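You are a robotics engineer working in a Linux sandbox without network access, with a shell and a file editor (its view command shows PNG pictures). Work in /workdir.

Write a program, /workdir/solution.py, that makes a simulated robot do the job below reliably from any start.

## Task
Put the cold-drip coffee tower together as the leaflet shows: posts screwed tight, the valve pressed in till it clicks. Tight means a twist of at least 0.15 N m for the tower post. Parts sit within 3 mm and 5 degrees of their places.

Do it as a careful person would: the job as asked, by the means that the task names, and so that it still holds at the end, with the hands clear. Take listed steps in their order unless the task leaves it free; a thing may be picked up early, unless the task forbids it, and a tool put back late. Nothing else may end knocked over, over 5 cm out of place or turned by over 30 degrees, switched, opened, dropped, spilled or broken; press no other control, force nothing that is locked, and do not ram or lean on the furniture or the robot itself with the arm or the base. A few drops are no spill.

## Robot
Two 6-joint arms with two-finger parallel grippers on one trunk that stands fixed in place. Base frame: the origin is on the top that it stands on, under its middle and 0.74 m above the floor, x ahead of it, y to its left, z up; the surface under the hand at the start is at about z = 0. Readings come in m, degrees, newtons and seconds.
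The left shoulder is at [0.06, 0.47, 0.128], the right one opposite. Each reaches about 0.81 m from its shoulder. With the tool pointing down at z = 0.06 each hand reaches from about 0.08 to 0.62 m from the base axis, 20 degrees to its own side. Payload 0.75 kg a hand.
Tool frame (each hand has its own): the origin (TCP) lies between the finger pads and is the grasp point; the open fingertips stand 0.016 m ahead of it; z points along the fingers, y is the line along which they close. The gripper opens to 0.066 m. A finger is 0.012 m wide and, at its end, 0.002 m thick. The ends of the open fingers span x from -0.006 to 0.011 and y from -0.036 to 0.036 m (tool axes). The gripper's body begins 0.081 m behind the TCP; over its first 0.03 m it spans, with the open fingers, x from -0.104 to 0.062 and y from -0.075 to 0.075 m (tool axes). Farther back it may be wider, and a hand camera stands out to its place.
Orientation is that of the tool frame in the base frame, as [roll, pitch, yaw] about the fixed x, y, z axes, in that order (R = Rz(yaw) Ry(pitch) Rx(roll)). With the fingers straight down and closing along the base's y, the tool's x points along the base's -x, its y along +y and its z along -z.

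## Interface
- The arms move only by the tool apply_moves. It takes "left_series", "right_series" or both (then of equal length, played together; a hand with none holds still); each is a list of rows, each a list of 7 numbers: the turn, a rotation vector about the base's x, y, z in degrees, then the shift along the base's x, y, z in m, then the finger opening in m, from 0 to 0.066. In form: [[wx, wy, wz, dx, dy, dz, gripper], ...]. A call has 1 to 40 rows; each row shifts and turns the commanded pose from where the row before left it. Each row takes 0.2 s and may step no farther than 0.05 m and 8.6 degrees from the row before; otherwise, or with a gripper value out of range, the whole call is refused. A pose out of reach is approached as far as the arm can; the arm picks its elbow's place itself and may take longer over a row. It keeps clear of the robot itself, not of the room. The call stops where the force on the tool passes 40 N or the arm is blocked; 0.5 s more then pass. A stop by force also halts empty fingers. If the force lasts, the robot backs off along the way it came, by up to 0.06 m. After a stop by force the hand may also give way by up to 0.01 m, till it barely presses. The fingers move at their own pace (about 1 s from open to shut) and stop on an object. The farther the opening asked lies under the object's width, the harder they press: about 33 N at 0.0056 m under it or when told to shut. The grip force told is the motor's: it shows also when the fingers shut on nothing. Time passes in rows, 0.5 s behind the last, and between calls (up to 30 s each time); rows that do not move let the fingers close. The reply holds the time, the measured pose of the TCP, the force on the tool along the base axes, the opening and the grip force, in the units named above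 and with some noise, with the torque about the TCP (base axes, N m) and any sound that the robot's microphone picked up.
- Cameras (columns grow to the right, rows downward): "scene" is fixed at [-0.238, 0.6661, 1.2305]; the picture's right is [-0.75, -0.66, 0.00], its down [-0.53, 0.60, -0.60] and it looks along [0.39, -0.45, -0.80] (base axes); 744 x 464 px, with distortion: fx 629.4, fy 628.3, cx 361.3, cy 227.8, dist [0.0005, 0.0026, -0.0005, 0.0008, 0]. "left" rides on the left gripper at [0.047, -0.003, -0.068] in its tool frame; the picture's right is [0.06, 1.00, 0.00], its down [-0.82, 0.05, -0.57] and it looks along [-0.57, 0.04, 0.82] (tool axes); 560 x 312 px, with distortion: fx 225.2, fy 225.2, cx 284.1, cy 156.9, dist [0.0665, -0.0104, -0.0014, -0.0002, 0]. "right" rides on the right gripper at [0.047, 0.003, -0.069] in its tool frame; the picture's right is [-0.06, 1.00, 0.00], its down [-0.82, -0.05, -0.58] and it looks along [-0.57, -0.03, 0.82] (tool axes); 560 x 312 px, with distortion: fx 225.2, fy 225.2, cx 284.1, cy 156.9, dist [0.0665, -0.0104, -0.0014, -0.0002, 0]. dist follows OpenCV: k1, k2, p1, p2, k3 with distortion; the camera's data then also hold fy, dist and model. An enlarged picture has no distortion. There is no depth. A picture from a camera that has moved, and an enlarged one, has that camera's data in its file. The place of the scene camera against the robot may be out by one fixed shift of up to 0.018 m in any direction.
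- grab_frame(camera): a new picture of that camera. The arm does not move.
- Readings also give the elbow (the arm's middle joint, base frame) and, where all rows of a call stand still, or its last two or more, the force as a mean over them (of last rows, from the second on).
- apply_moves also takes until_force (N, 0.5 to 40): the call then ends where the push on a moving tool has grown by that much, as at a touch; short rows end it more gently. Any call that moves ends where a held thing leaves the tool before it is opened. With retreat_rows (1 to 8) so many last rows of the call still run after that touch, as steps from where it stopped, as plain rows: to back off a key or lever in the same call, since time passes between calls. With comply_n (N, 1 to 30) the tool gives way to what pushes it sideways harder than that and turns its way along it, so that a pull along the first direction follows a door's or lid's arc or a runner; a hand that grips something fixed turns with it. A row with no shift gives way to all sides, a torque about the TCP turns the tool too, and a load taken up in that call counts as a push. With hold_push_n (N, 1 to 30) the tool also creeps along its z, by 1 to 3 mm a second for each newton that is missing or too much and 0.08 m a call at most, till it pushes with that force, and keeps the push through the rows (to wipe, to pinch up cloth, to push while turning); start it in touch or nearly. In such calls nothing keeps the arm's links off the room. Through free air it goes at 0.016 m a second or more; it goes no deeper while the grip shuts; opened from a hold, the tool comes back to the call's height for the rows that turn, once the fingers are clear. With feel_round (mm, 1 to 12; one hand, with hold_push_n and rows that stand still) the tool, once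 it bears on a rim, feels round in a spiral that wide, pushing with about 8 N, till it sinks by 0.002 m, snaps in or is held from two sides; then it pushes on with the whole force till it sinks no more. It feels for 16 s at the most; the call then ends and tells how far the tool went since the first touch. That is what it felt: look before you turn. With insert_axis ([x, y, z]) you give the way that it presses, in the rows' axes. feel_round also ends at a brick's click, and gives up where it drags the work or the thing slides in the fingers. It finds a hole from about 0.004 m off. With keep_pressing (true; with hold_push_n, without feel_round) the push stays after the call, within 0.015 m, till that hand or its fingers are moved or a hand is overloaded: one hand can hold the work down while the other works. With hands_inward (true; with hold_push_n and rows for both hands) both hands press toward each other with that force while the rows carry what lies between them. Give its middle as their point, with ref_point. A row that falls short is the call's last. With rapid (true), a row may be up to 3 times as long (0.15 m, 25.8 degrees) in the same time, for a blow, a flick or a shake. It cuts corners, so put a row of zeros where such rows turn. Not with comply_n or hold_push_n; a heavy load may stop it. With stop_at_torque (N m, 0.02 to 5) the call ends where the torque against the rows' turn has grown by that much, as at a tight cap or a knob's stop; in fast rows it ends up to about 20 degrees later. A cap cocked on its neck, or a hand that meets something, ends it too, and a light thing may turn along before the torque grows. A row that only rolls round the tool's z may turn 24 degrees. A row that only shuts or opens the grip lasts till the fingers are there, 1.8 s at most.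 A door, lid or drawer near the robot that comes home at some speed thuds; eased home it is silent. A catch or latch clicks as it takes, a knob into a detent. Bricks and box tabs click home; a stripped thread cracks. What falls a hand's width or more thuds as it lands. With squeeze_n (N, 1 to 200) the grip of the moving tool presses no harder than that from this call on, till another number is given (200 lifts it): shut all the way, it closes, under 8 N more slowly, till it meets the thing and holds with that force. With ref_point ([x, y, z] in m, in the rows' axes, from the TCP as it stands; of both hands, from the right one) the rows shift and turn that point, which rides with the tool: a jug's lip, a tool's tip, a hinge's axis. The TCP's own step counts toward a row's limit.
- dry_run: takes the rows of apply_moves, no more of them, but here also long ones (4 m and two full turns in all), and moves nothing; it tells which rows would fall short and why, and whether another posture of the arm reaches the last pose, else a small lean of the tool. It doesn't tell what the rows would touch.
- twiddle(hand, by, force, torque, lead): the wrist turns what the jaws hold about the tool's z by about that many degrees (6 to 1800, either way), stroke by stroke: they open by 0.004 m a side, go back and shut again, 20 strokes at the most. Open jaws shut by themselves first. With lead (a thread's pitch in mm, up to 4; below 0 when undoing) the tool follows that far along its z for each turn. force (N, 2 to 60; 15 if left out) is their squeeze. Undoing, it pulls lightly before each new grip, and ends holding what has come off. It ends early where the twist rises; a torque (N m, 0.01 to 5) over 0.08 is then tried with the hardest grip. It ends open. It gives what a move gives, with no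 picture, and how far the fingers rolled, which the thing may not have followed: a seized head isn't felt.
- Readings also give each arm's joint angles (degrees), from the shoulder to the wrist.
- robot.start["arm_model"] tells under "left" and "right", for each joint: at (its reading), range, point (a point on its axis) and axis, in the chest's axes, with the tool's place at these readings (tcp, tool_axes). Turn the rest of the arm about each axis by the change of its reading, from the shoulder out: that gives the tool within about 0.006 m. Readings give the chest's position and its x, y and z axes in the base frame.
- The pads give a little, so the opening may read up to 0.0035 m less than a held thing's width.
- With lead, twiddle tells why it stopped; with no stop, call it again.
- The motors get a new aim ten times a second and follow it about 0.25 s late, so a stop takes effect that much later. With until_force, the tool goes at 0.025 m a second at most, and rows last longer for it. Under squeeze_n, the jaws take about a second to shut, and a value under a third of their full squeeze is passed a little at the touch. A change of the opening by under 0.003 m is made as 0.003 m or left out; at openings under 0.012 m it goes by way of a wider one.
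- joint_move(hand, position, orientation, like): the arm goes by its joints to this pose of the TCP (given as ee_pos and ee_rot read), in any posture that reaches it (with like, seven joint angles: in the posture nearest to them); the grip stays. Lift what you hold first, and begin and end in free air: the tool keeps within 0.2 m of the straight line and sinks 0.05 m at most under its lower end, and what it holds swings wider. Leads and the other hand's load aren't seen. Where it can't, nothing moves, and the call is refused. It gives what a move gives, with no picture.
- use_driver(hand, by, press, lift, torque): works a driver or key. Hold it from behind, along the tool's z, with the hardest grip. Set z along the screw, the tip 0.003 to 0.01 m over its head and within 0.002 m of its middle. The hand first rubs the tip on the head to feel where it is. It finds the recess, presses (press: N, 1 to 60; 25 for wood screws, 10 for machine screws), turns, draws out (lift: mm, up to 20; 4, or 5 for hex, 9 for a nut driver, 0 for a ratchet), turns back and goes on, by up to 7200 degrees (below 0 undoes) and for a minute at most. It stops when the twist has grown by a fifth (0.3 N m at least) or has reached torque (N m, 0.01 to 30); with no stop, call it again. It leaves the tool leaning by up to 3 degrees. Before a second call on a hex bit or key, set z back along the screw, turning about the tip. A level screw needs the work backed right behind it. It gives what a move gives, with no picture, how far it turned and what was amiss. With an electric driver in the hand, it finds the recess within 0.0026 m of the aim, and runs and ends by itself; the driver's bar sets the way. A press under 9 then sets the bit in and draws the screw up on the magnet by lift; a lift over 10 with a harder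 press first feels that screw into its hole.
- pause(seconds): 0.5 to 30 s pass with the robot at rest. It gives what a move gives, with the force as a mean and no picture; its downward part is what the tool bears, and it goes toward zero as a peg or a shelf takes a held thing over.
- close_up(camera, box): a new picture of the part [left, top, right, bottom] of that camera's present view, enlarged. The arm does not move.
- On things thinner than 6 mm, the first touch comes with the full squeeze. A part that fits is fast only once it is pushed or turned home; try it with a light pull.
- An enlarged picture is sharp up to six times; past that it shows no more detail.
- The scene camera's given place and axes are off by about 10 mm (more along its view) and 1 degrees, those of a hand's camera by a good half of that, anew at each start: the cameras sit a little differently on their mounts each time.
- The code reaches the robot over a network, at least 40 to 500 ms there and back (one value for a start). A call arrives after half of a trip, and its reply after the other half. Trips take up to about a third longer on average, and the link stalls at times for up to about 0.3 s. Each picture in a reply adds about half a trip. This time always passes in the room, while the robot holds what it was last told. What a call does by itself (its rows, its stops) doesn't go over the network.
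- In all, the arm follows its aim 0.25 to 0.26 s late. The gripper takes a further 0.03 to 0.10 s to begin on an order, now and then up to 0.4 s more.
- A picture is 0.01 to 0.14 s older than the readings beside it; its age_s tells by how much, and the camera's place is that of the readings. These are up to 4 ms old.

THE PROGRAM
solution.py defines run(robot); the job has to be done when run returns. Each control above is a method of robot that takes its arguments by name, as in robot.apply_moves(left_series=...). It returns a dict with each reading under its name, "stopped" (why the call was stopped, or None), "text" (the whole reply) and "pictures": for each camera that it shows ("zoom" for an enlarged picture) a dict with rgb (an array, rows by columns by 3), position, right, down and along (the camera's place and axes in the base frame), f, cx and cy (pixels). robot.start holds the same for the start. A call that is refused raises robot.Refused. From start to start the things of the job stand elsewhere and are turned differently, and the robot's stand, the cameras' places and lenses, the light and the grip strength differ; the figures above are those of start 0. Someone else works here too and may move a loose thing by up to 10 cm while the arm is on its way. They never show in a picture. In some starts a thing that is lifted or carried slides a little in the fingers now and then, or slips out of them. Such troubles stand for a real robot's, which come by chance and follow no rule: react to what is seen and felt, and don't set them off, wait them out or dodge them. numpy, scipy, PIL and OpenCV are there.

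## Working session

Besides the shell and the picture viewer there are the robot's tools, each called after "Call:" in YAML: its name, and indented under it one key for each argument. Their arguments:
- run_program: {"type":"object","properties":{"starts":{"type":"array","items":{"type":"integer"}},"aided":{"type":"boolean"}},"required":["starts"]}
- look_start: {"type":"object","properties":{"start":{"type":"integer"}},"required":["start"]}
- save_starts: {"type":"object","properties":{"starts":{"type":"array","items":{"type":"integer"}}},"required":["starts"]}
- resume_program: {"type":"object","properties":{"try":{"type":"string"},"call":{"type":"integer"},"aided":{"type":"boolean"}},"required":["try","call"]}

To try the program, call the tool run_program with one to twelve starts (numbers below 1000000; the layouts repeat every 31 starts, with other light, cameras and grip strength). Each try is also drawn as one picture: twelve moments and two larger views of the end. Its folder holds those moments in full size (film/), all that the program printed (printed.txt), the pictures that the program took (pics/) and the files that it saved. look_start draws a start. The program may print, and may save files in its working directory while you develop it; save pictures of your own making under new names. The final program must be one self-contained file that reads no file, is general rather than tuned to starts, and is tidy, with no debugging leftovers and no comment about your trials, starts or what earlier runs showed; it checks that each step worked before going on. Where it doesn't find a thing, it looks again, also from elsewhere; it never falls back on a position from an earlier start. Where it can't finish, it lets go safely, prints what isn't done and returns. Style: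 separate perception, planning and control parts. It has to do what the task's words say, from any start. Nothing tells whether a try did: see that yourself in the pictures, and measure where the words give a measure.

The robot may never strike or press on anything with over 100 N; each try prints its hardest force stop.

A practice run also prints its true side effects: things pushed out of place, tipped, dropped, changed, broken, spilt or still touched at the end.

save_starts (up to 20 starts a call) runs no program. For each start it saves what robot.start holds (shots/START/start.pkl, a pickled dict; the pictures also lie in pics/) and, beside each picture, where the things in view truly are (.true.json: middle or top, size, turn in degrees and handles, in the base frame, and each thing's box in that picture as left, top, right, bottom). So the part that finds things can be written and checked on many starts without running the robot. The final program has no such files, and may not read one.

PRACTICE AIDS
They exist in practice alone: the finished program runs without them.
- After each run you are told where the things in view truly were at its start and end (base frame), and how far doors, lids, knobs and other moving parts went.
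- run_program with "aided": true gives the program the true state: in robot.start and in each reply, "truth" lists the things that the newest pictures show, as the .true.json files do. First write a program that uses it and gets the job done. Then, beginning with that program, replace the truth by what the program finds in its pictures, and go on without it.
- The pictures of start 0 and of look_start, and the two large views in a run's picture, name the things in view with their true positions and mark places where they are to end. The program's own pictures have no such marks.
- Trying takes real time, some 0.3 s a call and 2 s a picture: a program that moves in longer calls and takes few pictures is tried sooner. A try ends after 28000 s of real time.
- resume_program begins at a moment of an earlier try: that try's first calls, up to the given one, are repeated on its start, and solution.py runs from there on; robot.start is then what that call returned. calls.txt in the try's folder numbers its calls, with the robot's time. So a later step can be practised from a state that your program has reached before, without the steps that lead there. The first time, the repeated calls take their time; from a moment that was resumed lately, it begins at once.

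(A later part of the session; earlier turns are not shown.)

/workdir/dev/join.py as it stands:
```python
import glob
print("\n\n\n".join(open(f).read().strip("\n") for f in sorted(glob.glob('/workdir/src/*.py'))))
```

```bash
cd /workdir && cat src/75_hand.py
```

```text
class Hand:
    """One arm at work: it moves by the world's calibration and keeps the world up to date."""
    IN_GRIP = np.array([2 * MM, 0.7 * MM, 2 * MM, 2 * DEG, 4 * DEG, 2 * DEG])
    NUDGED = doubt(1.5, 1.5, 1, 1.5)
    TOUCH, HARD_PUSH = 8.0, 34.0
    TIGHT = 0.2
    SHUT = 3 * MM
    TRIALS = [turn(Z, k * 137.5 * DEG)[:2, X] * np.sqrt(k) * (k > 1) * 0.95 * MM for k in range(12)]

    def __init__(self, world, name):
        self.world, self.name = world, name
        self.arm, self.flaws = Arm(world.link, name), world.flaws[name]
        self.grasp = None
        self.parking = at_waist(FOLDED[1], 0)

    @property
    def tool(self):
        return self.world.tool(self.name)

    @property
    def held(self):
        return self.world.held_by(self.name)

    @property
    def parked(self):
        return np.abs(self.arm.q - self.parking).max() < 3 * DEG

    def room(self, *but, caution=1):
        return Room(self.world, self.name, but, caution=caution)

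    # Moving

    def travel(self, q, margin=20 * MM):
        """Goes to a posture by a free path; where there is none that keeps the margin, by a closer and slower one."""
        room, load = self.room(), self.held and (self.held.shape, self.held.local)
        for share in (1, 0.55, 0.25):
            if (path := route(room, self.arm.q, q, self.arm.opening, load, share * margin)) is not None:
                return self.arm.follow(path, 0.05 + 0.15 * share)
        raise Trouble(f"the {self.name} arm has no free path")

    def travel_to(self, tool):
        self.travel(self.flaws.readings(tool))

    def glide(self, tool, speed=0.06, free=True):
        """Moves the tool in a straight line."""
        nudge = nudge_between(self.tool, tool)
        count = int(max(length(nudge[:3]) / 0.015, length(nudge[3:]) / (5 * DEG))) + 1
        self.follow(nudged_many(self.tool, np.outer(np.arange(1, count + 1) / count, nudge)), speed, free)

    def follow(self, tools, speed, free):
        q = self.flaws.readings(tools)
        steps = np.abs(np.diff(q, axis=0, prepend=self.arm.q[None]))
        if not np.all((q > JOINT_RANGE[:, 0]) & (q < JOINT_RANGE[:, 1]) & (steps < 60 * DEG)):
            raise Trouble(f"the {self.name} arm can't go straight on")
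        self.arm.follow([q], speed, free)

    def settle(self, tool, within=0.7 * MM):
        """Glides to a pose and corrects what is left over."""
        for _ in range(5):
            self.glide(tool)
            error = nudge_between(self.tool, tool)
            if length(error[:2]) < within and abs(error[Z]) < 2.5 * MM and length(error[3:]) < 0.5 * DEG:
                return

    def rise(self, height):
        """Goes straight up, by the height or as far as the arm reaches."""
        tools = shift(z=np.linspace(height, 0, 8, endpoint=False)) @ self.tool
        within_reach = tools[np.isfinite(strain(self.flaws.readings(tools), 5 * DEG))]
        if len(within_reach):
            self.glide(within_reach[0], 0.08)

    def swing(self, axis, angle, start=None):
        """Turns the hand about the z of a pose, from where it is or should be."""
        start = self.tool if start is None else start
        if length(nudge_between(axis @ turn(Y, np.pi), start, True)[3:]) < 3 * DEG:
            self.arm.roll(-angle)
        else:
            spins = np.linspace(0, angle, int(abs(angle) / (4 * DEG)) + 2)[1:]
            self.follow(axis @ turn(Z, spins) @ inverse(axis) @ start, 0.2, False)

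    def park(self):
        if not self.parked:
            self.travel(self.parking)

    def recover(self):
        """Gets the hand clear after a trouble; a thing that has left the fingers counts as lost."""
        if self.arm.grip == 0:
            self.arm.set_grip(0)
            if self.held and self.arm.opening < self.SHUT:
                self.world.lose(self.held)
            elif not self.held and self.arm.opening > self.SHUT:
                self.arm.set_grip(self.arm.opening + 0.01)
        if self.tool[Z, 3] < 0.36 and not self.parked:
            self.rise(0.05)

    # Looking

    def look(self, *things, around=()):
        """Looks at the things past the fingertips; returns the shot and the verdicts."""
        tips = carry(self.tool, np.array([[0, -0.5, 0], [0, 0.5, 0]]) * (self.arm.opening + 0.02) + FINGERTIP * UP)
        return self.world.look(self.name, things, [tips, *around])

    def look_from_afar(self, target, distance, seen_from, points=None, steepness=58):
        """Photographs the target from a posture unlike those listed, and lists that too; None if there is none."""
        world, other = self.world, OTHER_HAND[self.name]
        blockers = [(thing.shape, world.pose(thing)) for thing in world.placed()
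                    if thing.shape.distance(carry(inverse(world.pose(thing)), target[None]))[0] > 0.03]
        blockers += FIXTURES + arm_shapes(world.links(other), world.link.opening(other))
        q = viewpoint(self.room(), target, distance, steepness, blockers, seen_from)
        if q is None:
            return None
        self.travel(q, Room.FAR)
        if self.arm.opening < 0.05:
            self.arm.set_grip(FULLY_OPEN)
        seen_from.append(q)
        return world.photograph(self.name, points)

    def look_on(self, thing, support):
        """Looks from the side at a thing that the other hand holds over its support, and makes way again."""
        world, pose = self.world, self.world.pose(thing)
        points = carry(pose, np.vstack([thing.shape.skin, 0.06 * np.eye(3), -0.06 * np.eye(3)]))
        if shot := self.look_from_afar(pose[:3, 3], 0.24, [], points, steepness=30):
            world.review(shot, [support, thing])
        self.park()
        return [shot] if shot else []

    # Taking and letting go

    def sight(self, thing):
        """Makes sure that a thing is still where it was; else it counts as lost."""
        world = self.world
        world.loosen_on_table(world.root(thing), 1.5 if thing.seated else 4)
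        shot, _ = self.look(thing)
        if thing.seated and not world.verify([shot], thing.bearer):
            world.verify([shot, world.look("scene", world.tower(thing))[0]], thing.bearer)
        verdict = world.observe(shot, thing)
        if verdict is None:
            verdict = world.look("scene", [thing])[1][thing]
        if not verdict and not world.look_harder([shot], thing, self.NUDGED):
            world.lose(thing)
            raise Trouble(f"the {thing.shape.name} is not where it was")
        return shot

    def reach(self, thing, grasp, pose):
        """Brings the open fingers round a thing, looking again and again on the way. `pose` gives the thing's spin."""
        def pinching():
            return nudged(pose, nudge_between(pose, self.world.pose(thing), thing.shape.round)) @ grasp.tool

        self.arm.set_grip(grasp.opening)
        standoffs = pinching() @ shift(z=-STANDOFF * np.array([2.4, 2, 1.6, 1.3, 1]))
        self.travel_to(standoffs[first_easy(self.room().cost(standoffs, grasp.opening), 0.2)])
        self.world.observe_fingers(self.sight(thing))
        self.settle(pinching() @ shift(z=-STANDOFF), 1.5 * MM)
        self.sight(thing)
        room = self.room(thing, caution=0.5)
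        if not np.isfinite(way_costs(room, pinching()[None], grasp.opening, True)[0]):
            if not np.isfinite(way_costs(room, pinching()[None], grasp.release, True)[0]):
                raise Trouble(f"there is no room to take the {thing.shape.name} this way")
            self.arm.set_grip(grasp.release)
        self.settle(pinching() @ shift(z=-0.016))
        if self.look(thing)[1][thing] is False:
            self.sight(thing)
        for within in (3.5 * MM, 5 * MM):
            self.glide(pinching(), 0.04, free=False)
            if self.arm.push > self.TOUCH:
                break
            if length(nudge_between(self.tool, pinching())[:3]) < within:
                return
        self.glide(self.tool @ shift(z=-STANDOFF))
        raise Trouble(f"the fingers met something on the way to the {thing.shape.name}")

    def take(self, thing, grasp):
        world = self.world
        self.reach(thing, grasp, levelled(thing.shape, world.pose(thing)))
        self.pinch(thing, grasp)
        pose = world.pose(thing)
        aside = carry(inverse(self.tool) @ pose, grasp.point[None])[0, Y]
        world.assume(thing, shift(*-aside * self.tool[:3, Y]) @ pose, self.IN_GRIP, self.name, grasp.point)
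        self.grasp = grasp

    def pinch(self, thing, grasp):
        opening = self.arm.grip
        self.arm.set_grip(0)
        if not self.has(grasp):
            self.arm.set_grip(opening)
            self.glide(self.tool @ shift(z=-STANDOFF))
            raise Trouble(f"the fingers missed the {thing.shape.name}")

    def has(self, grasp):
        return -4.5 * MM < self.arm.opening - grasp.width < 2 * MM

    def inspect(self):
        """Finds out how the held thing lies in the fingers now; returns the shots that it took."""
        world, thing = self.world, self.held
        if self.arm.opening < self.SHUT:
            raise Trouble(f"the {thing.shape.name} has slipped out")
        world.loosen(thing, self.IN_GRIP)
        shots, verdicts = [], []
        for look in (lambda: self.look(thing), lambda: world.look("scene", [thing])):
            shot, verdict = look()
            shots.append(shot)
            verdicts.append(verdict[thing])
            if verdict[thing] or world.look_harder([shot], thing, self.IN_GRIP):
                return shots
        if False in verdicts or not self.has(self.grasp):
            raise Trouble(f"the {thing.shape.name} can't be made out in the hand")
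        return shots

    def let_go(self):
        thing = self.held
        self.arm.set_grip(max(self.grasp.release, self.arm.opening + 6 * MM))
        self.world.assume_loose(thing, self.world.pose(thing), 6, spin=6)
        self.rise(0.05)

    # Setting down

    def aim(self, goal, height):
        """The tool pose that brings the held thing to a height over its goal."""
        pose = self.world.pose(self.held)
        nudge = nudge_between(pose, shift(z=height) @ goal, self.held.shape.round)
        return nudged(pose, nudge) @ inverse(self.held.local)

    def height_over(self, goal):
        return self.world.pose(self.held)[Z, 3] - goal[Z, 3]

    def bring(self, seat, overhead):
        """Carries the held thing to well over its seat; returns the height at which it is to be let go."""
        world, thing = self.world, self.held
        for goal in placements(self.room(caution=0.4), thing, self.grasp, seat.pose(world), seat)[:4]:
            heights = np.linspace(max(overhead - goal[Z, 3], seat.depth + 0.02), seat.depth + 0.01, 8)
            tools = shift(z=heights) @ goal @ inverse(thing.local)
            try:
                self.travel_to(tools[first_easy(strain(self.flaws.readings(tools)), 1)])
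            except Interrupted:
                raise
            except Trouble:
                continue
            return goal[Z, 3] - seat.pose(world)[Z, 3]
        raise Trouble(f"the {thing.shape.name} can't be set down as it is held")

    def insert(self, seat, drop, helper):
        """Lines the held thing up with its seat and lowers it.

        Where it catches, the helping hand looks on, and it is tried again, at places that spiral outward.
        """
        world, thing, tower = self.world, self.held, self.world.root(seat.support)
        self.inspect()
        if self.height_over(seat.pose(world)) > seat.depth + 0.03:
            self.glide(self.aim(seat.pose(world), self.height_over(seat.pose(world))))
        for trial, aside in enumerate(self.TRIALS):
            self.glide(self.aim(seat.pose(world), seat.depth + 8 * MM))
            self.take_bearings(seat.support, helper, thorough=trial % 4 == 1)
            goal = shift(*aside) @ seat.pose(world)
            self.settle(self.aim(goal, seat.depth + 3 * MM), 0.5 * MM)
            self.lower(goal, seat.depth, drop or -seat.proud - 0.015)
            self.inspect()
            if seat.takes(world, thing, drop):
                if thing.shape.round and not (drop or seat.proud):
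                    self.centre(shift(*0.7 * (world.pose(tower) - seat.pose(world))[:2, 3]) @ goal, seat.roomy)
                return
            self.rise(seat.depth + 4 * MM - self.height_over(goal))
            world.loosen_on_table(tower, 1.5)
        raise Trouble(f"the {thing.shape.name} doesn't go into its place")

    def take_bearings(self, support, helper, thorough):
        """Looks how the held thing stands to its support. Glass is judged better from the side than from close by."""
        world, thing = self.world, self.held
        own, sides = self.inspect(), [world.look("scene", [thing, support])[0]]

        def disputed():
            return thing.shape.clear and False in [world.observe(shot, thing) for shot in sides]

        if thorough or disputed() or not world.observe_tower(own, support):
            sides += helper.look_on(thing, support)
        if world.verify(own + sides, support) is False:
            raise Trouble("the tower is not where it was")
        if disputed():
            world.look_harder(sides + own, thing, self.IN_GRIP)

    def centre(self, goal, roomy):
        """Takes the seated thing's weight again, and moves it within its play toward the goal."""
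        if roomy:
            self.settle(self.aim(goal, self.height_over(goal) + 1 * MM), 0.5 * MM)
        else:
            self.glide(self.aim(goal, self.height_over(goal) + 0.3 * MM), 0.03, free=False)

    def put_down(self, rest):
        """Sets the held thing on the table, by feel."""
        self.bring(replace(rest, drops=(0, 4 * MM, 8 * MM)), 0.07)
        self.settle(self.aim(rest.local, 0.03), 2 * MM)
        self.lower(rest.local, 0, -0.02)
        self.let_go()

    def lower(self, goal, depth, until):
        """Lowers the held thing in short steps, till it is at this height or something bears it."""
        wanted = self.height_over(goal)
        while wanted > until:
            wanted = max(wanted - (8 * MM if 10 * MM < wanted < depth - 4 * MM else 3 * MM), until)
            self.glide(self.aim(goal, wanted), 0.03, free=False)
            if self.arm.push > self.TOUCH:
                return

    # Fastening

    def screw(self, post, stroke):
        """Turns a post down, stroke by stroke, till its thread has run out and the wrist has felt it tight."""
        def axis():
            return shift(*self.world.pose(post)[:3, 3])

        self.reach(post, stroke.entry, axis())
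        self.glide(axis() @ stroke.grasp.tool)
        lean, limit = stroke.grasp.lean * DEG, max(post.turned, THREAD) + 400 * DEG
        spin, firm = 0.0, 0
        while post.turned < THREAD + 70 * DEG + lean or (firm < 2 and post.turned < limit):
            self.swing(axis(), stroke.back - spin, axis() @ turn(Z, spin) @ stroke.grasp.tool)
            self.world.loosen(post, doubt(0.2, 1, 0.2, 1))
            self.sight(post)
            self.settle(axis() @ turn(Z, stroke.back) @ stroke.grasp.tool)
            self.pinch(post, stroke.grasp)
            sweep = min(stroke.sweep, max(THREAD - post.turned, 0) + 45 * DEG)
            firm += self.wind(post, axis(), sweep, self.TIGHT * np.cos(lean))
            spin = stroke.back - sweep
            self.arm.set_grip(stroke.grasp.opening)
        self.swing(axis(), -spin, axis() @ turn(Z, spin) @ stroke.grasp.tool)
        self.glide(axis() @ stroke.entry.tool)
        self.glide(self.tool @ shift(z=-STANDOFF))
        if not firm:
            raise Trouble("the post doesn't get tight")

    def wind(self, post, axis, sweep, tight):
        """Turns a pinched post, briskly while it runs free; tells whether it was felt to be tight."""
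        firm = False
        while sweep > 0:
            piece = min(sweep, np.clip(THREAD - 40 * DEG - post.turned, 15 * DEG, 110 * DEG))
            self.swing(axis, -piece)
            sweep, post.turned = sweep - piece, post.turned + piece
            firm |= post.turned > THREAD - 45 * DEG and self.arm.twist > tight
        return firm

    def press(self, thing, tool):
        """Presses on a thing with the shut fingers at this pose, ever harder, till a click is heard."""
        link, before = self.world.link, self.world.centre(thing)
        self.arm.set_grip(0)
        self.travel_to(shift(z=0.03) @ tool)
        self.world.loosen(thing, doubt(1, 1.5, 1, 1))
        self.sight(thing)
        tool = shift(*self.world.centre(thing) - before) @ tool
        self.settle(shift(z=0.014) @ tool)
        self.glide(shift(z=0.006) @ tool, 0.03, free=False)
        clicks, depth = link.clicks, -0.004
        while link.clicks == clicks and self.arm.push < self.HARD_PUSH and depth < 0.07:
            self.arm.strain_toward(self.flaws.readings(shift(z=-depth) @ tool))
            depth += np.interp(self.arm.push, (15, self.HARD_PUSH), (2.5 * MM, 1 * MM))
        self.rise(0.04)
```

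```bash
cd /workdir && cat dev/env.py && cat dev/hook.py && cat dev/x6.py && cat dev/mk.sh && awk -F'[][ ]' '$2>=70 && $2<=100' runs/031_start65/log.txt | cut -c1-200 | head -70
```

```text
import os; os.environ["OMP_NUM_THREADS"]=os.environ["OPENBLAS_NUM_THREADS"]="1"
import sys,pickle,glob,time,os
for _f in sorted(glob.glob('/workdir/src/*.py')): exec(compile(open(_f).read(),_f,'exec'))
np.set_printoptions(precision=2,suppress=True,linewidth=170)
NAMES={'coffee tower base':BASE,'coffee carafe':CARAFE,'carafe funnel':FUNNEL,'dark tower shelf':DARK_SHELF,'pale tower shelf':PALE_SHELF,'grounds cup':CUP,'filter stone':STONE,'sprinkler dish':DISH,'water flask':FLASK,'flask lid':LID,'tower post':POST,'drip valve':VALVE}
def truth_pose(t):
    s=NAMES[t['name']]; return shift(*t['centre'])@turn(Z,t['yaw']*DEG)@shift(*-s.centre)
def cam_pose(c):
    U,_,V=np.linalg.svd(np.stack([c['right'],c['down'],c['along']],1)); return frame(U@V,c['position'])
def overlay(view,items,k=2,blockers=(),gap=4):
    im=cv2.resize(view.rgb[:,:,::-1],None,fx=k,fy=k,interpolation=cv2.INTER_CUBIC) if k!=1 else view.rgb[:,:,::-1].copy()
    for it in items:
        s,T=it[:2]; col=it[2] if len(it)>2 else (255,0,255)
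        e,_=visible_edges(view,s,T,[b for b in blockers if b[1] is not T],gap/k)
        for u in view.project(carry(T,e.points)): cv2.circle(im,tuple(int(round(a*8)) for a in (u+.5)*k-.5),7,col,-1,cv2.LINE_AA,3)
    return im
def sheet(ims,cols,path='/workdir/tmp/a.png',w=None):
    if w: ims=[cv2.resize(i,(w,int(i.shape[0]*w/i.shape[1])),interpolation=cv2.INTER_AREA) for i in ims]
    H=max(i.shape[0] for i in ims); W=max(i.shape[1] for i in ims); ims=[np.pad(i,((0,H-i.shape[0]),(0,W-i.shape[1]),(0,0))) for i in ims]; ims+=[ims[0]*0]*(-len(ims)%cols)
    cv2.imwrite(path,np.vstack([np.hstack(ims[i:i+cols]) for i in range(0,len(ims),cols)]))
def label(im,t,y=14):
    cv2.putText(im,str(t),(3,y),cv2.FONT_HERSHEY_SIMPLEX,0.5,(0,0,0),3,cv2.LINE_AA); cv2.putText(im,str(t),(3,y),cv2.FONT_HERSHEY_SIMPLEX,0.5,(0,255,255),1,cv2.LINE_AA); return im
SURVEYS=sorted(glob.glob('/workdir/runs/01[01]_start*'),key=lambda r:int(r.split('start')[1]))
def zooms(run):
    L=pickle.load(open(f'/workdir/runs/{run}/log.pkl','rb')); out=[]; last=None
    for tag,r,cmd in L:
        if 'clock' in r: last=r
        if 'zoom' in r['pictures']: out.append(dict(tag=tag,pic=r['pictures']['zoom'],reading=last,truth=r.get('truth')))
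    return out
def bright(rgb,g=0.55): return (255*(rgb/255.)**g).astype(np.uint8)
def tool_of(reading,hand): return frame(Rotation.from_euler('xyz',reading[hand+'_ee_rot'],degrees=True).as_matrix(),reading[hand+'_ee_pos'])
def survey(n):
    r=[r for r in SURVEYS if r.endswith('start%d'%n)][0]; return r,pickle.load(open(r+'/log.pkl','rb'))
FLAT=np.full((64**3,len(MATERIALS)),76,np.uint8)
def survey_views(n):
    r,d=survey(n); b=pickle.load(open('/workdir/tmp/boot2.pkl','rb'))[r]
    vs=[View(mosaic([l['pic'] for l in d['log'] if l['tag']=='tile']))]+[View(l['pic']) for l in d['log'] if l['camera']!='scene']
    usual={}
    for v,(h,C,B) in zip(vs,b['views']): v.cam=C; v.hand=h; v.balance(C,usual.get(h,v.white)); usual[h]=v.white
    return vs,d,b
SHAPES={s.name:s for s in [*NAMES.values(),LEAFLET,RACK,BLOCK,TRUNK,ARM_FOOT,*LINKS,GRIPPER_BODY,*fingers(.066)]}; SHAPES['x']=finger_roots(66.)
STARTS=[0,2,4,5,6,8,10,11,16]
def crop(v,s,g,W=270):
    u=v.project(carry(g,s.skin)); c=(u.min(0)+u.max(0))/2; r=np.ptp(u,axis=0).max()*.62; k=W/(2*r); M=np.array([[k,0,-k*(c[0]-r)],[0,k,-k*(c[1]-r)]])
    return View(dict(rgb=cv2.warpAffine(v.rgb,M,(W,W),flags=cv2.INTER_CUBIC),f=v.focal*k,cx=k*v.centre[0]+M[0,2],cy=k*v.centre[1]+M[1,2]))
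def rundir(r): return sorted(glob.glob(f'/workdir/runs/{r}*'))[0]
def load_state(path,link=None):
    class U(pickle.Unpickler):
        def persistent_load(s,k): return link if k=='link' else globals()[k]
    return U(open(path,'rb')).load()
def load_pics(r):
    P=pickle.load(open(rundir(r)+'/pics.pkl','rb'))
    for p in P.values(): p['pic']['rgb']=cv2.imdecode(p['pic']['rgb'],1)
    return P
def view_of(p):
    v=View(p['pic']); v.white=p['white']; return v
def blockers_of(p,o):
    ops=[p['reading'][h+'_gripper_width'] for h in HANDS if True]; out=[]; k={'fingers':0,'finger roots':0}
    for n,T in o['blockers']:
        if n in k: out.append((fingers(ops[k[n]])[n!='fingers'],T)); k[n]+=1
        else: out.append((SHAPES[n],T))
    return out
def state_at(r,call):
    """builder saved at a call, with a link that holds the first reading from then on"""
    P=pickle.load(open(rundir(r)+'/pics.pkl','rb')); k=min(n for n in P if n>=call)
    link=Link.__new__(Link); link.reading=P[k]['reading']; link.clicks=0
    return load_state(f'{rundir(r)}/state_{call}.pkl',link)
# ---------------- development hook (not part of the final program)
import pickle,time,io,os,traceback,sys
np.set_printoptions(precision=1,suppress=True,linewidth=200)
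_T0=time.time(); _LOG=open('log.txt','w'); _S=dict(calls=0,clock=0,truth={},shots=0,world=None,rec=[],tcall=0,pics={})
def log(*a): print(f"[{_S['calls']} {_S['clock']:.0f}s {time.time()-_T0:.0f}]",*a,file=_LOG,flush=True)
_N={'coffee tower base':BASE,'coffee carafe':CARAFE,'carafe funnel':FUNNEL,'dark tower shelf':DARK_SHELF,'pale tower shelf':PALE_SHELF,'grounds cup':CUP,'filter stone':STONE,'sprinkler dish':DISH,'water flask':FLASK,'flask lid':LID,'tower post':POST,'drip valve':VALVE}
_call=Link.call
def _c(self,control,**k):
    t=time.time(); _S['calls']+=1
    r=_call(self,control,**k); _S['tcall']+=time.time()-t
    _S['clock']=r.get('clock',_S['clock'])
    if r.get('truth'):
        _S['truth']=r['truth']; tr=_S.setdefault('tr',{}); w=_S['world']
        held=[t.shape for t in w.things if t.bearer in HANDS] if w else []
        for t in r['truth']:
            if 'centre' not in t: continue
            c=np.array(t['centre']); L=tr.setdefault(t['name'],[]); nmax=3 if t['name']=='tower post' else 1
            d=[length(c-x) for x in L]
            if not L or (len(L)<nmax and min(d)>.02): L.append(c); continue
            k=int(np.argmin(d))
            if nmax>1 and min(d)>.003:
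                seen=[np.array(u['centre']) for u in r['truth'] if u['name']==t['name']]; free=[j for j in range(len(L)) if min(length(L[j]-x) for x in seen)>.003]
                if free: k=min(free,key=lambda j:d[j])
            if d[k]>.003:
                if _N.get(t['name']) not in held: log('MOVED',t['name'],L[k]*1000,'->',c*1000,'tilt',t.get('tilt'),'yaw',t.get('yaw'))
                L[k]=c
    extra=[l for l in r['text'].split('\n') if l and not l.startswith(('clock','left','right','chest'))] if control!='close_up' else []
    if 'out of reach' in r['text']: extra=[r['text'][:400]]
    if r['stopped'] or extra: log('   REPLY',control,r['stopped'],extra)
    return r
Link.call=_c
_cmd=Arm.command
def _cm(self,aims,**o):
    try: _cmd(self,aims,**o)
    finally:
        r=self.link.reading; h=self.hand
        _S['rec'].append(dict(call=_S['calls'],hand=h,aim=self.aim.copy(),q=self.q.copy(),sides=self.sides.copy(),rows=len(aims),grip=self.grip,opening=self.opening,force=r[h+'_force'],torque=r[h+'_ft_torque'],gf=r[h+'_grasp_force'],corr=self.lag.correction.copy()))
Arm.command=_cm
def _terr(w,t):
    c=carry(w.pose(t),t.shape.centre[None])[0]; e=[(length(c-u['centre']),u) for u in _S['truth'] if _N.get(u['name']) is t.shape]
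    if not e: return ''
    u=min(e,key=lambda x:x[0])[1]; return f"err{(c-u['centre'])*1000} tilt {tilt_of(w.pose(t))/DEG:.1f}/{u['tilt']}"
_ms=match_shape
def match_shape(*a):
    m=_ms(*a); _S['match']=m; _S['args']=a; return m
_ob=World._observe
def _o(self,shot,thing):
    _S['match']=None; _S['misfit']=None; v=_ob(self,shot,thing); m=_S['match']
    if m is not None and shot.n in _S['pics']:
        a=_S['args']; _S['pics'][shot.n]['obs'].append(dict(shape=a[1].name,guess=a[2],spread=a[3],blockers=[(s.name,T) for s,T in a[4]],pose=m.pose,verdict=v,held=thing.bearer in HANDS,support=m.support))
    if m is not None: shot.__dict__.setdefault('notes',[]).append((thing.shape,m.pose,v,f"{thing.shape.name[:6]}:{ {True:'Y',False:'N',None:'?'}[v]} {m.support:.2f}/{m.share:.2f}"+(f"/{_S['misfit']:.0f}" if _S['misfit'] is not None else '')))
    return v
World._observe=_o
_add=Estimate.add
def _a(self,s,limit):
    r=_add(self,s,limit); _S['misfit']=s.misfit; return r
Estimate.add=_a
def _draw(w,shot):
    notes=shot.__dict__.get('notes',[]); v=shot.view; k=1 if v.size[0]>700 else 1.5
    im=cv2.resize(v.rgb[:,:,::-1],None,fx=k,fy=k,interpolation=cv2.INTER_CUBIC)
    for s,T,ok,_ in notes:
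        e,_=visible_edges(v,s,T,[],6)
        for u in v.project(carry(T,e.points)): cv2.circle(im,tuple(int(round(a*8)) for a in (u+.5)*k-.5),6,{True:(0,255,0),False:(0,0,255),None:(255,0,255)}[ok],-1,cv2.LINE_AA,3)
    cv2.imwrite(f"v{shot.n:03d}_{shot.name}.jpg",im)
_sh=World._shot
def _s(self,name,pic):
    s=_sh(self,name,pic); s.n=_S['calls']; _S['world']=self
    _S['pics'][s.n]=dict(name=name,pic={**pic,'rgb':cv2.imencode('.png',pic['rgb'])[1]},white=s.view.white,reading={k:v for k,v in self.link.reading.items() if k!='pictures'},truth=_S['truth'],obs=[])
    return s
World._shot=_s
_rv=World.review
def _r(self,shot,first=()):
    n=len(shot.__dict__.get('notes',[])); t=time.time(); v=_rv(self,shot,first)
    log('   shot',shot.name,f'f{shot.view.focal:.0f} {time.time()-t:.1f}s',', '.join(x[3] for x in shot.__dict__.get('notes',[])[n:]),'|',*[_terr(self,t) for t in list(first)[:1]]); _draw(self,shot); return v
World.review=_r
_of=World.observe_fingers
def _f(self,shot):
    _S['misfit']=None; v=_of(self,shot); m=_S['match']; log('   fingers',v,m and round(m.support,2),_S['misfit'] and round(_S['misfit'])); return v
World.observe_fingers=_f
def _wrap(cls,name,after=None,before=None):
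    f=getattr(cls,name)
    def g(self,*a,**k):
        if before: before(self,*a,**k)
        r=f(self,*a,**k)
        if after: after(self,r,*a,**k)
        return r
    setattr(cls,name,g)
def _things(w):
    for t in w.things: log('     ',t.shape.name,carry(w.pose(t),t.shape.centre[None])[0]*1000 if w.root(t).known else 'LOST',_terr(w,t) if w.root(t).known else '')
_wrap(World,'find',lambda w,r,*a,**k:log('find; lost:',[t.shape.name for t in w.lost()]))
_wrap(World,'disown',before=lambda w,t:log('DISOWN',t.shape.name))
def _tb(): return [(*t['centre'][:2],t['yaw']) for t in _S['truth'] if t['name']=='coffee tower base']
def _gl(h,r,tool,speed=0,free=True):
    e=nudge_between(tool,h.tool); R=h.world.link.reading; log('      glide','' if free else 'touch',e[:3]*1000,e[3:]/DEG,'F',R[h.name+'_force'],'T',R[h.name+'_ft_torque'],'z %.1f'%(h.tool[2,3]*1000))
_wrap(Hand,'glide',_gl)
_wrap(Hand,'travel',lambda h,r,q,*a:log('      travel',h.name,q/DEG,'err',(tool_pose(h.name,h.arm.q)-tool_pose(h.name,q))[:3,3]*1000))
_wrap(Hand,'take',lambda h,r,t,g:log('  taken, opening',h.arm.opening),lambda h,t,g:log('  take',h.name,t.shape.name,g.pinch.height,g.pinch.at,'lean',g.lean,'yaw',g.yaw))
def _ins(h,r,*a):
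    e=nudge_between(inverse(h.grasp.tool)@shift(*h.grasp.point),h.held.local@shift(*h.grasp.point),h.held.shape.round); log('  in hand',e[:3]*1000,e[3:]/DEG)
_wrap(Hand,'inspect',_ins)
_wrap(Hand,'lower',lambda h,r,g,*a:log('  lowered to %.1f'%(h.height_over(g)*1000)))
_wrap(Hand,'swing',lambda h,r,ax,a,*k:log('      swing %.0f twist %.3f'%(a/DEG,h.arm.twist),'base',_tb(),'F',h.world.link.reading[h.name+'_force'],'off',(inverse(ax)@h.tool@shift(z=.008))[:3,3]*1000))
_wrap(Hand,'screw',before=lambda h,p,k,*a:log('  screw',h.name,'entry',k.entry.lean,'pinch',k.grasp.pinch.height,'lean',k.grasp.lean,'back %.0f sweep %.0f'%(k.back/DEG,k.sweep/DEG)))
_wrap(Hand,'press',before=lambda h,t,T:log('  press',h.name,'slant %.0f'%(180-tilt_of(T)/DEG)))
_wrap(Builder,'screw',before=lambda b,t,*a:save_state(b,'screw'))
_wrap(Builder,'press',before=lambda b,t:save_state(b,'press'))
_wrap(Arm,'set_grip',lambda a,r,o,**k:log('      grip',round(o*1000,1),'->',a.opening*1000,a.link.reading[a.hand+'_grasp_force']))
class _P(pickle.Pickler):
    def persistent_id(s,o):
        if isinstance(o,Link): return 'link'
        if isinstance(o,(type,Shape)):
            for k,v in globals().items():
                if v is o and (isinstance(o,Shape) or o.__module__==Link.__module__): return k
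def save_state(b,tag):
    buf=io.BytesIO(); _P(buf).dump(b); open(f"state_{_S['calls']}.pkl",'wb').write(buf.getvalue()); log('STATE',tag)
def load_state(path,link):
    class U(pickle.Unpickler):
        def persistent_load(s,k): return link if k=='link' else globals()[k]
    _S['calls']=int(path.split('_')[-1][:-4]); return U(io.BytesIO(path_bytes(path))).load()
def path_bytes(p): return open(p,'rb').read()
def _sv(b,r,*a):
    w=b.world; _S['truth']=w.link.robot.start.get('truth',[]); _things(w)
    for h in HANDS: log(h,'offsets',w.flaws[h].offsets.value/DEG,'foot',w.flaws[h].foot.unknown.value*1000,'cam',w.cameras[h].unknown.value*1000)
_wrap(Scout,'survey',_sv)
_wrap(Builder,'recover',before=lambda b,step:save_state(b,'recover'))
_wrap(Scout,'search',lambda s,r:log('search done; missing',[t.shape.name for t in s.missing()]) if _S.pop('srch',0) else 0,lambda s:(log('SEARCH',[t.shape.name for t in s.missing()]),_S.update(srch=1)) if s.missing() else 0)
_wrap(World,'lose',before=lambda w,t:log('LOSE',t.shape.name))
def _ck(b,r,t,seat,*a):
    e=nudge_between(seat.pose(b.world),b.world.pose(t),t.shape.round) if t.known else np.zeros(6); log('  CHECK',t.shape.name,r,e[:3]*1000,e[3:]/DEG)
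_wrap(Builder,'check',_ck)
_wrap(Arm,'strain_toward',lambda a,r,q:log('      strain',(tool_pose(a.hand,a.q)-tool_pose(a.hand,q))[:3,3]*1000,a.link.reading[a.hand+'_force']))
def _tk(seat,r,w,t,drop=0):
    e=nudge_between(seat.pose(w),w.pose(t),t.shape.round); log('   takes',r,e[:3]*1000,e[3:]/DEG,'drop',drop)
_wrap(Seat,'takes',_tk)
_wrap(Dispatcher,'errand',lambda d,e,*a:log('  errand %.1f'%e.cost,e.hand,e.grasp.lean,'direct' if e.seat.support else f'RELAY {e.seat.local[:2,3]}'))
_wrap(Hand,'look_on',lambda h,r,t,s:log('  LOOKED ON',_terr(h.world,t),'support',_terr(h.world,s)),lambda h,t,s:log('  look on',_terr(h.world,t)))
_wrap(World,'reconsider',lambda w,r,sh,t:log('RECONSIDERED',t.shape.name,_terr(w,t)),lambda w,sh,t:log('reconsider',_terr(w,t)))
_wrap(World,'verify',lambda w,r,sh,t:log('   verify' if r and w.root(t).unknown is _S['u'] else '   VERIFY',r,'' if w.root(t).unknown is _S['u'] else 'FOLLOWED',_terr(w,w.root(t))),lambda w,sh,t:_S.update(u=w.root(t).unknown))
_wrap(Hand,'put_down',before=lambda h,r:log('  PUT DOWN',r.local[:2,3]*1000))
_print=print
def print(*a,**k):
    if 'file' not in k: _print(f"[{_S['calls']}]",*a); log('PRINT',*a); e=sys.exc_info()[1]; e is not None and not isinstance(e,Trouble) and log(traceback.format_exc())
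    else: _print(*a,**k)
_wrap(Builder,'install',before=lambda b,step:save_state(b,f'step {STEPS.index(step)} {step.shape.name}'))
_run=run
def run(robot):
    try: (globals().get('dev_run') or _run)(robot)
    except Exception: log(traceback.format_exc()); print(traceback.format_exc()[-700:])
    finally:
        pickle.dump(_S['rec'],open('rec.pkl','wb')); pickle.dump(_S['pics'],open('pics.pkl','wb')); print(f"real {time.time()-_T0:.0f}s, in calls {_S['tcall']:.0f}s, calls {_S['calls']}, cwd {os.getcwd()}")
def _cn(h,r,g,roomy):
    w=h.world; t=h.held; b=w.things[0]
    log('  CENTRED',t.shape.name,'goal-axis',(g-w.pose(b))[:2,3]*1000,'est-axis',(w.pose(t)-w.pose(b))[:3,3]*1000)
_wrap(Hand,'centre',_cn)
_k=int(os.getcwd().split('start')[-1])
_ALL={s.shape.name for s in STEPS}
_FORCE={41:(_ALL,0),43:({'post','valve','lid','filter stone'},35),44:({'cup','flask','funnel'},40),45:({'post','sprinkler dish','carafe','pale shelf'},40),47:({'post','cup','valve'},55)}.get(_k,(set(),0))
_dropped=set(); _fetch=Builder.fetch
def _f2(self,step):
    hand=_fetch(self,step); n=step.shape.name
    if n in _FORCE[0] and n not in _dropped:
        _dropped.add(n)
        if _FORCE[1]:
            ax=hand.tool[:3,Y]; c=hand.tool[:3,3]
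            for sg in (1,-1):
                T=shift(*c)@frame(Rotation.from_rotvec(ax*sg*_FORCE[1]*DEG).as_matrix(),np.zeros(3))@shift(*-c)@hand.tool
                if np.isfinite(hand.room(hand.held).cost(T[None],hand.arm.opening)[0]):
                    hand.glide(T); break
        hand.arm.set_grip(hand.arm.opening+.012); hand.arm.set_grip(0); log('PRINT FORCED DROP',n)
        raise Interrupted('forced drop')
    return hand
Builder.fetch=_f2
#!/bin/bash
# mk.sh [extra dev files...] : development build; mk.sh final : clean build
cd /workdir
if [ "$1" = final ]; then python3 dev/join.py > solution.py; else (python3 dev/join.py; cat dev/hook.py "$@") > solution.py; fi
python3 -m py_compile solution.py && wc -l solution.py
[70 154s 195]       grip 66.0 -> 65.9 0.0
[71 159s 198]       travel right [ 58.1  28.   62.6  19.8  83.2 109.8] err [0.9 0.3 1.1]
[72 159s 198]    shot right f508 0.1s carafe:Y 0.95/1.00/1 | err[ 3.2  0.3 -0. ] tilt 0.0/0
[72 159s 198]    fingers True 0.84 32
[73 162s 200] MOVED coffee carafe [248.  40.  38.] -> [238. 117.  36.] tilt 0 yaw 46.0
[73 162s 200]       glide  [-0.6 -2.1  0.4] [-0.5  0.3  0. ] F [0.5, -1.0, 2.0] T [-0.19, 0.08, 0.05] z 115.4
[74 163s 201]       glide  [-1.1 -0.4 -0.7] [-0.2  0.   0. ] F [0.3, -0.8, 2.3] T [-0.19, 0.05, 0.09] z 114.3
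[75 163s 201]    shot right f479 0.3s carafe:N 0.13/1.00 | err[ 14.2 -77.7   0. ] tilt 0.0/0
[75 163s 202] LOSE carafe
[75 163s 202] PRINT carafe: the carafe is not where it was
[75 163s 202] STATE recover
[76 167s 204]       glide  [-0.7  1.4 -1.8] [ 0.3 -0.2  0.3] F [0.3, -0.4, -3.8] T [0.16, -0.03, -0.01] z 162.4
[77 172s 207]       travel right [-15. -20. 135.   0.  35.   0.] err [ 0.7 -0.6  1.9]
[81 172s 211]    shot scene f1149 0.9s base:Y 0.86/1.00/1, dark s:Y 0.81/0.99/0, pale s:Y 0.90/0.99/0, post:Y 0.91/1.00/9, post:Y 0.90/1.00/1, post:Y 0.92/1.00/1, filter:Y 0.92/1.00/1, valve:Y 0.93/1.
[81 172s 211]    verify True  err[2.4 1.6 0. ] tilt 0.0/0
[81 172s 211] SEARCH ['carafe']
[82 172s 212] find; lost: []
[84 178s 216]       travel left [-64.2  11.2  76.6   3.1 102.3  24.3] err [-0.8 -0.3 -4.8]
[86 184s 219]       travel left [-56.3  -5.5  98.7 -15.7  76.9 -94.9] err [ 1.1 -0.7  1.2]
[87 184s 219] reconsider err[ 1.8  0.8 -0. ] tilt 0.1/0
[87 184s 219] DISOWN carafe
[87 184s 219] LOSE carafe
[87 184s 223] RECONSIDERED carafe err[  2.2   2.  -37.3] tilt 175.7/0
[87 184s 223] search done; missing []
[87 184s 223]   errand inf left -100 direct
[87 184s 224]   errand inf left -100 direct
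[87 184s 224] PRINT carafe: no hand can bring the carafe to its place
[87 184s 224] STATE recover
[88 190s 226]       glide  [ 1.1 -1.3 -0.2] [-0.3 -0.2  0. ] F [-3.6, 5.1, -4.1] T [-0.1, -0.11, 0.05] z 276.2
[89 193s 228]       travel left [  0. -52. 150.   0.  45.   0.] err [-0.2 -0.9  1.3]
[93 193s 232]    shot scene f1149 0.9s base:Y 0.86/1.00/1, dark s:Y 0.81/1.00/0, pale s:Y 0.90/0.99/0, post:Y 0.97/1.00/12, post:Y 0.91/1.00/0, post:Y 0.92/1.00/1, filter:Y 0.93/1.00/1, valve:Y 0.93/1
[93 193s 232]    verify True  err[2.4 1.6 0. ] tilt 0.0/0
[93 193s 232]   errand inf left -100 direct
[93 193s 232]   errand inf left -100 direct
[93 193s 232] PRINT carafe: no hand can bring the carafe to its place
[93 193s 232] STATE recover
[97 193s 236]    shot scene f1149 1.0s base:Y 0.86/1.00/1, dark s:Y 0.81/1.00/0, pale s:Y 0.91/0.99/0, post:Y 0.90/1.00/2, post:Y 0.91/1.00/1, post:Y 0.91/1.00/1, filter:Y 0.93/1.00/1, valve:Y 0.93/1.
[97 193s 236]    verify True  err[2.4 1.6 0. ] tilt 0.0/0
[97 193s 236]   errand inf left -100 direct
[97 193s 236]   errand inf left -100 direct
[97 193s 236] PRINT carafe: no hand can bring the carafe to its place
[97 193s 236] STATE recover
```

```bash
cd /workdir && cat src/12_parts.py && sed -n 150,358p src/30_vision.py
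```

```text
STUDS = [(-72, 0), (72, 0), (0, 62)]
THREAD = 4 * 2 * np.pi      # 5 mm of an M8 thread


def shelf(name, wood, middle):
    body = [(sx * x, sy * y) for x, y in ((35, 28), (88, 18)) for sx in (-1, 1) for sy in (-1, 1)]
    return Shape(name, [prism(wood, body, (0, 12), rounded=5), box(wood, (-16, 16), (28, 78), (0, 12), rounded=5),
                        *middle, *(spot(PLAIN, 4.6, 12.02, at) for at in STUDS)])


def bowl(name, material, hollow):
    return Shape(name, [Lathe(material, [(0, 0), (21.3, 0), (22.8, 1.5), (22.8, 7), (29, 7), (29, 20), *hollow])])


BASE = Shape("base", [
    box(SLATE, (-95, 95), (-53, 80), (0, 24), rounded=4),
    Lathe(BRASS, [(42, 24), (45, 24), (45, 30), (42, 30), (42, 24)]),
    *(Lathe(WALNUT, [(0, 24), (11, 24), (11, 124), (4, 124, BRASS), (4, 145), (3, 146), (0, 146)], at)
      for at in STUDS)])
CARAFE = Shape("carafe", [Lathe(GLASS, [(0, 0), (41, 0), (41, 37.5), (27, 57), (27, 72), (25, 72), (25, 56),
                                        (39, 37), (39, 5), (0, 5)])])
FUNNEL = bowl("funnel", BLACK, [(4.5, 12.8), (4.5, 1), (0, 1)])
DARK_SHELF = shelf("dark shelf", WALNUT, [spot(PLAIN, 20, 12.02)])
POST = Shape("post", [Lathe(BRASS, [(0, 0), (11, 0), (11, 14, WALNUT), (11, 86), (4, 86, BRASS), (4, 99),
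                                    (3, 100), (0, 100)])], WALNUT)
CUP = Shape("cup", [Lathe(GLASS, [(0, 0), (17.5, 0), (19, 1.5), (19, 18), (27, 18), (27, 74), (25, 74),
                                  (25, 21.5), (17, 21.5), (17, 3), (0, 3)])])
STONE = Shape("filter stone", [Lathe(CLAY, [(0, 0), (23, 0), (23, 5), (3, 5, PLAIN), (3, 30), (6, 30, STEEL),
                                            (6, 43), (0, 43)])])
DISH = bowl("sprinkler dish", STEEL, [(0, 12)])
PALE_SHELF = shelf("pale shelf", MAPLE, [spot(BRASS, 27, 12.02), spot(PLAIN, 12.8, 12.04)])
VALVE = Shape("valve", [Lathe(BRASS, [(0, 0), (2, 0), (5, 8), (5, 12), (11.3, 12), (12.5, 13.2), (12.5, 24), (24, 24),
                                      (24, 40), (16.8, 40), (16.8, 29), (0, 29)])])
FLASK = Shape("flask", [Lathe(GLASS, [(0, 0), (15, 0), (15.8, 0.8), (15.8, 11), (37.5, 11), (38, 11.5), (38, 49.5),
                                      (27, 64.5), (27, 80), (25, 80), (25, 64), (36, 49), (36, 13), (13.5, 13),
                                      (13.5, 2), (0, 2)])])
LID = Shape("lid", [Lathe(WALNUT, [(0, 0), (20, 0), (22.8, 3), (22.8, 8), (28, 8), (28, 12.2), (27.2, 13),
                                   (9, 13, BRASS), (9, 27.2), (7.7, 28.5), (0, 28.5)])])



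    def evidence(self, pixels, channels, level):
        maps = self.maps(level)
        return maps.ravel()[self.cells(pixels, level) * maps.shape[2] + channels] * np.float32(0.01)

    def edges_across(self, pixels, normals, reach):
        """The offsets and strengths of the picture's edges on short lines through the pixels."""
        offsets = np.arange(-reach - 1, reach + 1.01, 0.5)
        lines = pixels[:, None] + offsets[:, None] * normals[:, None]
        profile = 0
        for aside in (-1.4, 0, 1.4):
            spots = (lines + aside * normals[:, None, ::-1] * [-1, 1]).astype(np.float32)
            profile = profile + cv2.remap(self.light, spots[..., 0], spots[..., 1], cv2.INTER_CUBIC,
                                          borderMode=cv2.BORDER_REPLICATE) / 3
        slope = length(profile[:, 2:] - profile[:, :-2])
        before, here, after = slope[:, :-2], slope[:, 1:-1], slope[:, 2:]
        refinement = np.clip(0.25 * (before - after) / np.minimum(before - 2 * here + after, -1e-6), -0.25, 0.25)
        brightness = cv2.blur(profile.max(axis=2), (7, 1))[:, 2:-2]
        contrast = here * (150 / (brightness + 15)) ** 0.77 / GAMMA
        return offsets[2:-2] + refinement, np.where((here > before) & (here >= after), contrast, 0)


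def hidden(points, blockers):
    """Which points (camera axes) lie behind one of the blockers, each a shape and its pose."""
    result = np.zeros(len(points), bool)
    if len(points):
        middle = unit(points.mean(axis=0))
        cone = np.arccos(np.clip(unit(points) @ middle, -1, 1)).max()
        for shape, pose in blockers:
            centre = pose[:3, :3] @ shape.centre + pose[:3, 3]
            distance = length(centre)
            if distance > shape.radius:
                if np.arccos(np.clip(centre @ middle / distance, -1, 1)) > cone + np.arcsin(shape.radius / distance):
                    continue
            reach, _ = shape.hit(inverse(pose)[:3, 3], points @ pose[:3, :3])
            result |= reach < 1 - 0.7 * MM / length(points)
    return result


def visible_edges(view, shape, pose, blockers, gap):
    """Edge points about `gap` pixels apart that the camera can see, and the share that they make up."""
    depth = max(carry(pose, shape.centre[None])[0, Z], 0.05)
    edges = shape.edges(inverse(pose)[:3, 3], max(gap * depth / view.focal, shape.radius / 25))
    total = max(len(edges), 1)
    edges = edges.only(view.shows(carry(pose, edges.points)))
    edges = edges.only(~hidden(carry(pose, edges.points + 0.5 * MM * edges.normals), blockers))
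    return edges, len(edges) / total


def edge_normals(view, edges, pose):
    """The edge points' pixels, and the outward normals of the edges there."""
    pixels = view.project(carry(pose, edges.points))
    along = view.project(carry(pose, edges.points + 1e-5 * edges.tangents)) - pixels
    outward = view.project(carry(pose, edges.points + 1e-5 * edges.normals)) - pixels
    normals = unit(along[:, ::-1] * [1, -1])
    return pixels, normals * np.where(np.sum(normals * outward, axis=1) < 0, -1, 1)[:, None]


class Template:
    """What a shape should look like in a view: weighted samples of materials and edges."""
    GRID = 30

    def __init__(self, view, shape, pose, blockers):
        self.view, self.level = view, view.level_for(shape, pose)
        edges, self.share = visible_edges(view, shape, pose, blockers, 4 * 2 ** self.level)
        _, normals = edge_normals(view, edges, pose)
        weights = np.where(edges.outline, 1.0, 0.5)
        weights *= self.share / max(weights.sum(), 1)
        points, materials, amounts = self._regions(shape, pose, blockers)
        self.points = np.vstack([points, edges.points, edges.points])
        self.channels = np.concatenate([materials, np.repeat([EDGE_CHANNEL, EDGE_CHANNEL + 1], len(edges))])
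        self.weights = np.concatenate([amounts, weights * (normals[:, 0] ** 2 - normals[:, 1] ** 2),
                                       weights * 2 * normals[:, 0] * normals[:, 1]]).astype(np.float32)

    def _regions(self, shape, pose, blockers):
        """Samples inside the outline count for the shape; the same materials just outside, against it."""
        skin = carry(pose, shape.coloured)
        outline = self.view.project(skin[skin[:, Z] > 0.02]).clip(-self.view.size, 2 * self.view.size)
        if len(outline) < 3:
            return np.zeros((0, 3)), np.zeros(0, int), np.zeros(0)
        step = max(np.sqrt(np.prod(np.ptp(outline, axis=0))) / self.GRID, 1.0)
        axes = [np.arange(low - 4 * step, high + 4 * step, step) for low, high in zip(outline.min(0), outline.max(0))]
        grid = np.stack(np.meshgrid(*axes), axis=-1)
        rays = self.view.rays(grid.reshape(-1, 2))
        reach, materials = shape.hit(inverse(pose)[:3, 3], rays @ pose[:3, :3])
        inside = np.isfinite(reach)
        if not inside.any():
            return np.zeros((0, 3)), np.zeros(0, int), np.zeros(0)
        apart, nearest = ndimage.distance_transform_edt(~inside.reshape(grid.shape[:2]), return_indices=True)
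        nearest = np.ravel_multi_index(nearest, grid.shape[:2]).ravel()
        points, materials = rays * reach[nearest, None], materials[nearest]
        counts = np.bincount(materials[inside], minlength=len(MATERIALS))
        weights = np.where(materials == PLAIN, 0, np.maximum(counts[materials], 1) ** -0.35)
        around = (apart.ravel() > 0) & (apart.ravel() < 3.1)
        weights *= inside / max(weights[inside].sum(), 1e-9) - 0.6 * around / max(weights[around].sum(), 1e-9)
        keep = np.flatnonzero((weights != 0) & self.view.shows(points))
        keep = keep[~hidden(points[keep], blockers)]
        if len(keep) > 300:
            few = np.random.default_rng(0).choice(keep, 300, replace=False)
            weights[few] *= len(keep) / 300
            keep = few
        return carry(inverse(pose), points[keep]), materials[keep], weights[keep]

    def score(self, poses, coarser=0):
        """How well the picture bears the shape out at each pose; over 1 for a clear, whole view."""
        pixels = self.view.project(carry(np.float32(poses), np.float32(self.points)))
        return self.view.evidence(pixels, self.channels, self.level + coarser) @ self.weights

    def open_share(self, pose):
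        """The share of the shape that is in the picture and not claimed by others."""
        inner = (self.weights > 0) & (self.channels < EDGE_CHANNEL)
        pixels = self.view.project(carry(pose, self.points[inner]))
        return self.view.evidence(pixels, UNCLAIMED_CHANNEL, self.level) @ self.weights[inner]


def nudged_many(pose, nudges):
    poses = np.tile(pose, (len(nudges), 1, 1))
    poses[:, :3, :3] = Rotation.from_rotvec(nudges[:, 3:]).as_matrix() @ pose[:3, :3]
    poses[:, :3, 3] += nudges[:, :3]
    return poses


def best_pose(score, pose, spread, rounds=5, draws=500):
    """Climbs a score from a pose of the given spread, by drawing poses ever closer to the best ones."""
    random = np.random.default_rng(0)
    root = np.linalg.cholesky(spread + 1e-12 * np.eye(6))
    kept, width = np.zeros((1, 6)), 1.2
    for step in range(rounds):
        trial = kept[random.integers(len(kept), size=draws)] + width * random.standard_normal((draws, 6))
        trial[:len(kept)] = kept
        values = score(nudged_many(pose, trial @ root.T), step < rounds / 3) - 0.004 * np.sum(trial ** 2, axis=1)
        kept = trial[np.argsort(-values)[:max(4, 24 >> step)]]
        width *= 0.33 if step == 0 else 0.55
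    return nudged(pose, root @ kept[0])


@dataclass
class Match:
    """A shape's fit to a view. The picture asks that `weights` times a nudge of `pose` be `pull`."""
    pose: np.ndarray
    weights: np.ndarray
    pull: np.ndarray
    support: float      # the share of the visible edges that the picture has too
    share: float        # the share of the edges that are visible


def fit_edges(view, shape, guess, spread, pose, blockers, first_blur):
    """Settles the shape's edges on the picture's, starting at `pose` and mindful of `guess` and its spread."""
    prior = linalg.block_diag(np.linalg.inv(spread + 1e-12 * np.eye(6)), 1 / 0.35 ** 2)
    rough = max(0.6, 0.12 * MM * view.focal / pose[Z, 3])
    blurs = np.geomspace(max(first_blur, 1.5 * rough), rough, 5)
    swelling = 0.0
    for stage, blur in enumerate(blurs):
        if stage in (0, 3):
            edges, share = visible_edges(view, shape, pose, blockers, 3.5)
            if len(edges) < 12:
                return None
        points = carry(pose, edges.points)
        pixels, normals = edge_normals(view, edges, pose)
        across = np.column_stack([normals, -np.sum(normals * points[:, :2], axis=1) / points[:, Z]])
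        across *= view.focal / points[:, Z:]
        slopes = np.column_stack([across, np.cross(points - pose[:3, 3], across), edges.outline])
        offsets, contrast = view.edges_across(pixels, normals, np.ceil(3 * blur + 1))
        trust = contrast ** 2 / (contrast ** 2 + (3.5 if shape.clear else 6) ** 2)
        so_far = np.append(nudge_between(guess, pose), 0)
        step = np.append(np.zeros(6), swelling)
        for _ in range(5):
            votes = trust * np.exp(-0.5 * ((offsets - (slopes @ step)[:, None]) / blur) ** 2)
            total = votes.sum(axis=1)
            target = (votes * offsets).sum(axis=1) / (total + 1e-9)
            weight = total / (total + 0.25) / blur ** 2 * min(1, 100 / len(edges))
            information, demand = slopes.T @ (slopes * weight[:, None]), slopes.T @ (weight * target)
            step = np.linalg.solve(information + prior, demand - prior @ so_far)
        fitted_from, pose, swelling = pose, nudged(pose, step[:6]), step[6]
    importance = np.where(edges.outline, 1.0, 0.3)
    support = np.average(np.minimum(votes.max(axis=1) / 0.5, 1), weights=importance)
    coupling = information[:6, 6] / (information[6, 6] + prior[6, 6])
    information = information[:6, :6] - np.outer(coupling, information[6, :6])
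    demand = demand[:6] - coupling * demand[6]
    floor = np.diag(np.array([0.1 * MM, 0.1 * MM, 0.1 * MM + 0.001 * pose[Z, 3], *[0.1 * DEG] * 3]) ** 2)
    if shape.clear:
        sight = carry(pose, shape.centre[None])[0]
        floor[:3, :3] += GLASS_SIZE_DOUBT ** 2 * np.outer(sight, sight)
    softening = np.linalg.inv(np.eye(6) + information @ floor)
    values, axes = np.linalg.eigh(softening @ information)
    values = np.maximum(values, 1e-3)
    return Match(fitted_from, np.sqrt(values)[:, None] * axes.T, axes.T @ softening @ demand / np.sqrt(values),
                 float(support), share)


def match_shape(view, shape, guess, spread, blockers):
    """Finds the shape near a guessed pose (camera axes) of the given spread, as the best of a few fits."""
    scale = view.focal / max(guess[Z, 3], 0.05)
    doubt = scale * np.sqrt(max(spread[X, X], spread[Y, Y]) + shape.radius ** 2 * np.trace(spread[3:, 3:]) / 6)
    grain = 2 ** view.level_for(shape, guess)
    starts = [(guess, 0.35), (guess, 1)]
    if doubt > 1.5 * grain:
        pose = guess
        for width in (1, 0.3) if doubt > 6 * grain else (1,):
            template = Template(view, shape, pose, blockers if width < 1 or doubt < 6 * grain else [])
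            if template.share < 0.1:
                return None
            pose = best_pose(template.score, pose, spread * width ** 2, draws=1500 if doubt > 12 * grain else 400)
        starts.append((pose, 1))
    matches = [fit_edges(view, shape, guess, spread * width ** 2, pose, blockers, min(doubt * width, 1.7 * grain))
               for pose, width in starts]
    return max(filter(None, matches), key=lambda match: match.support * match.share ** 0.25, default=None)
```

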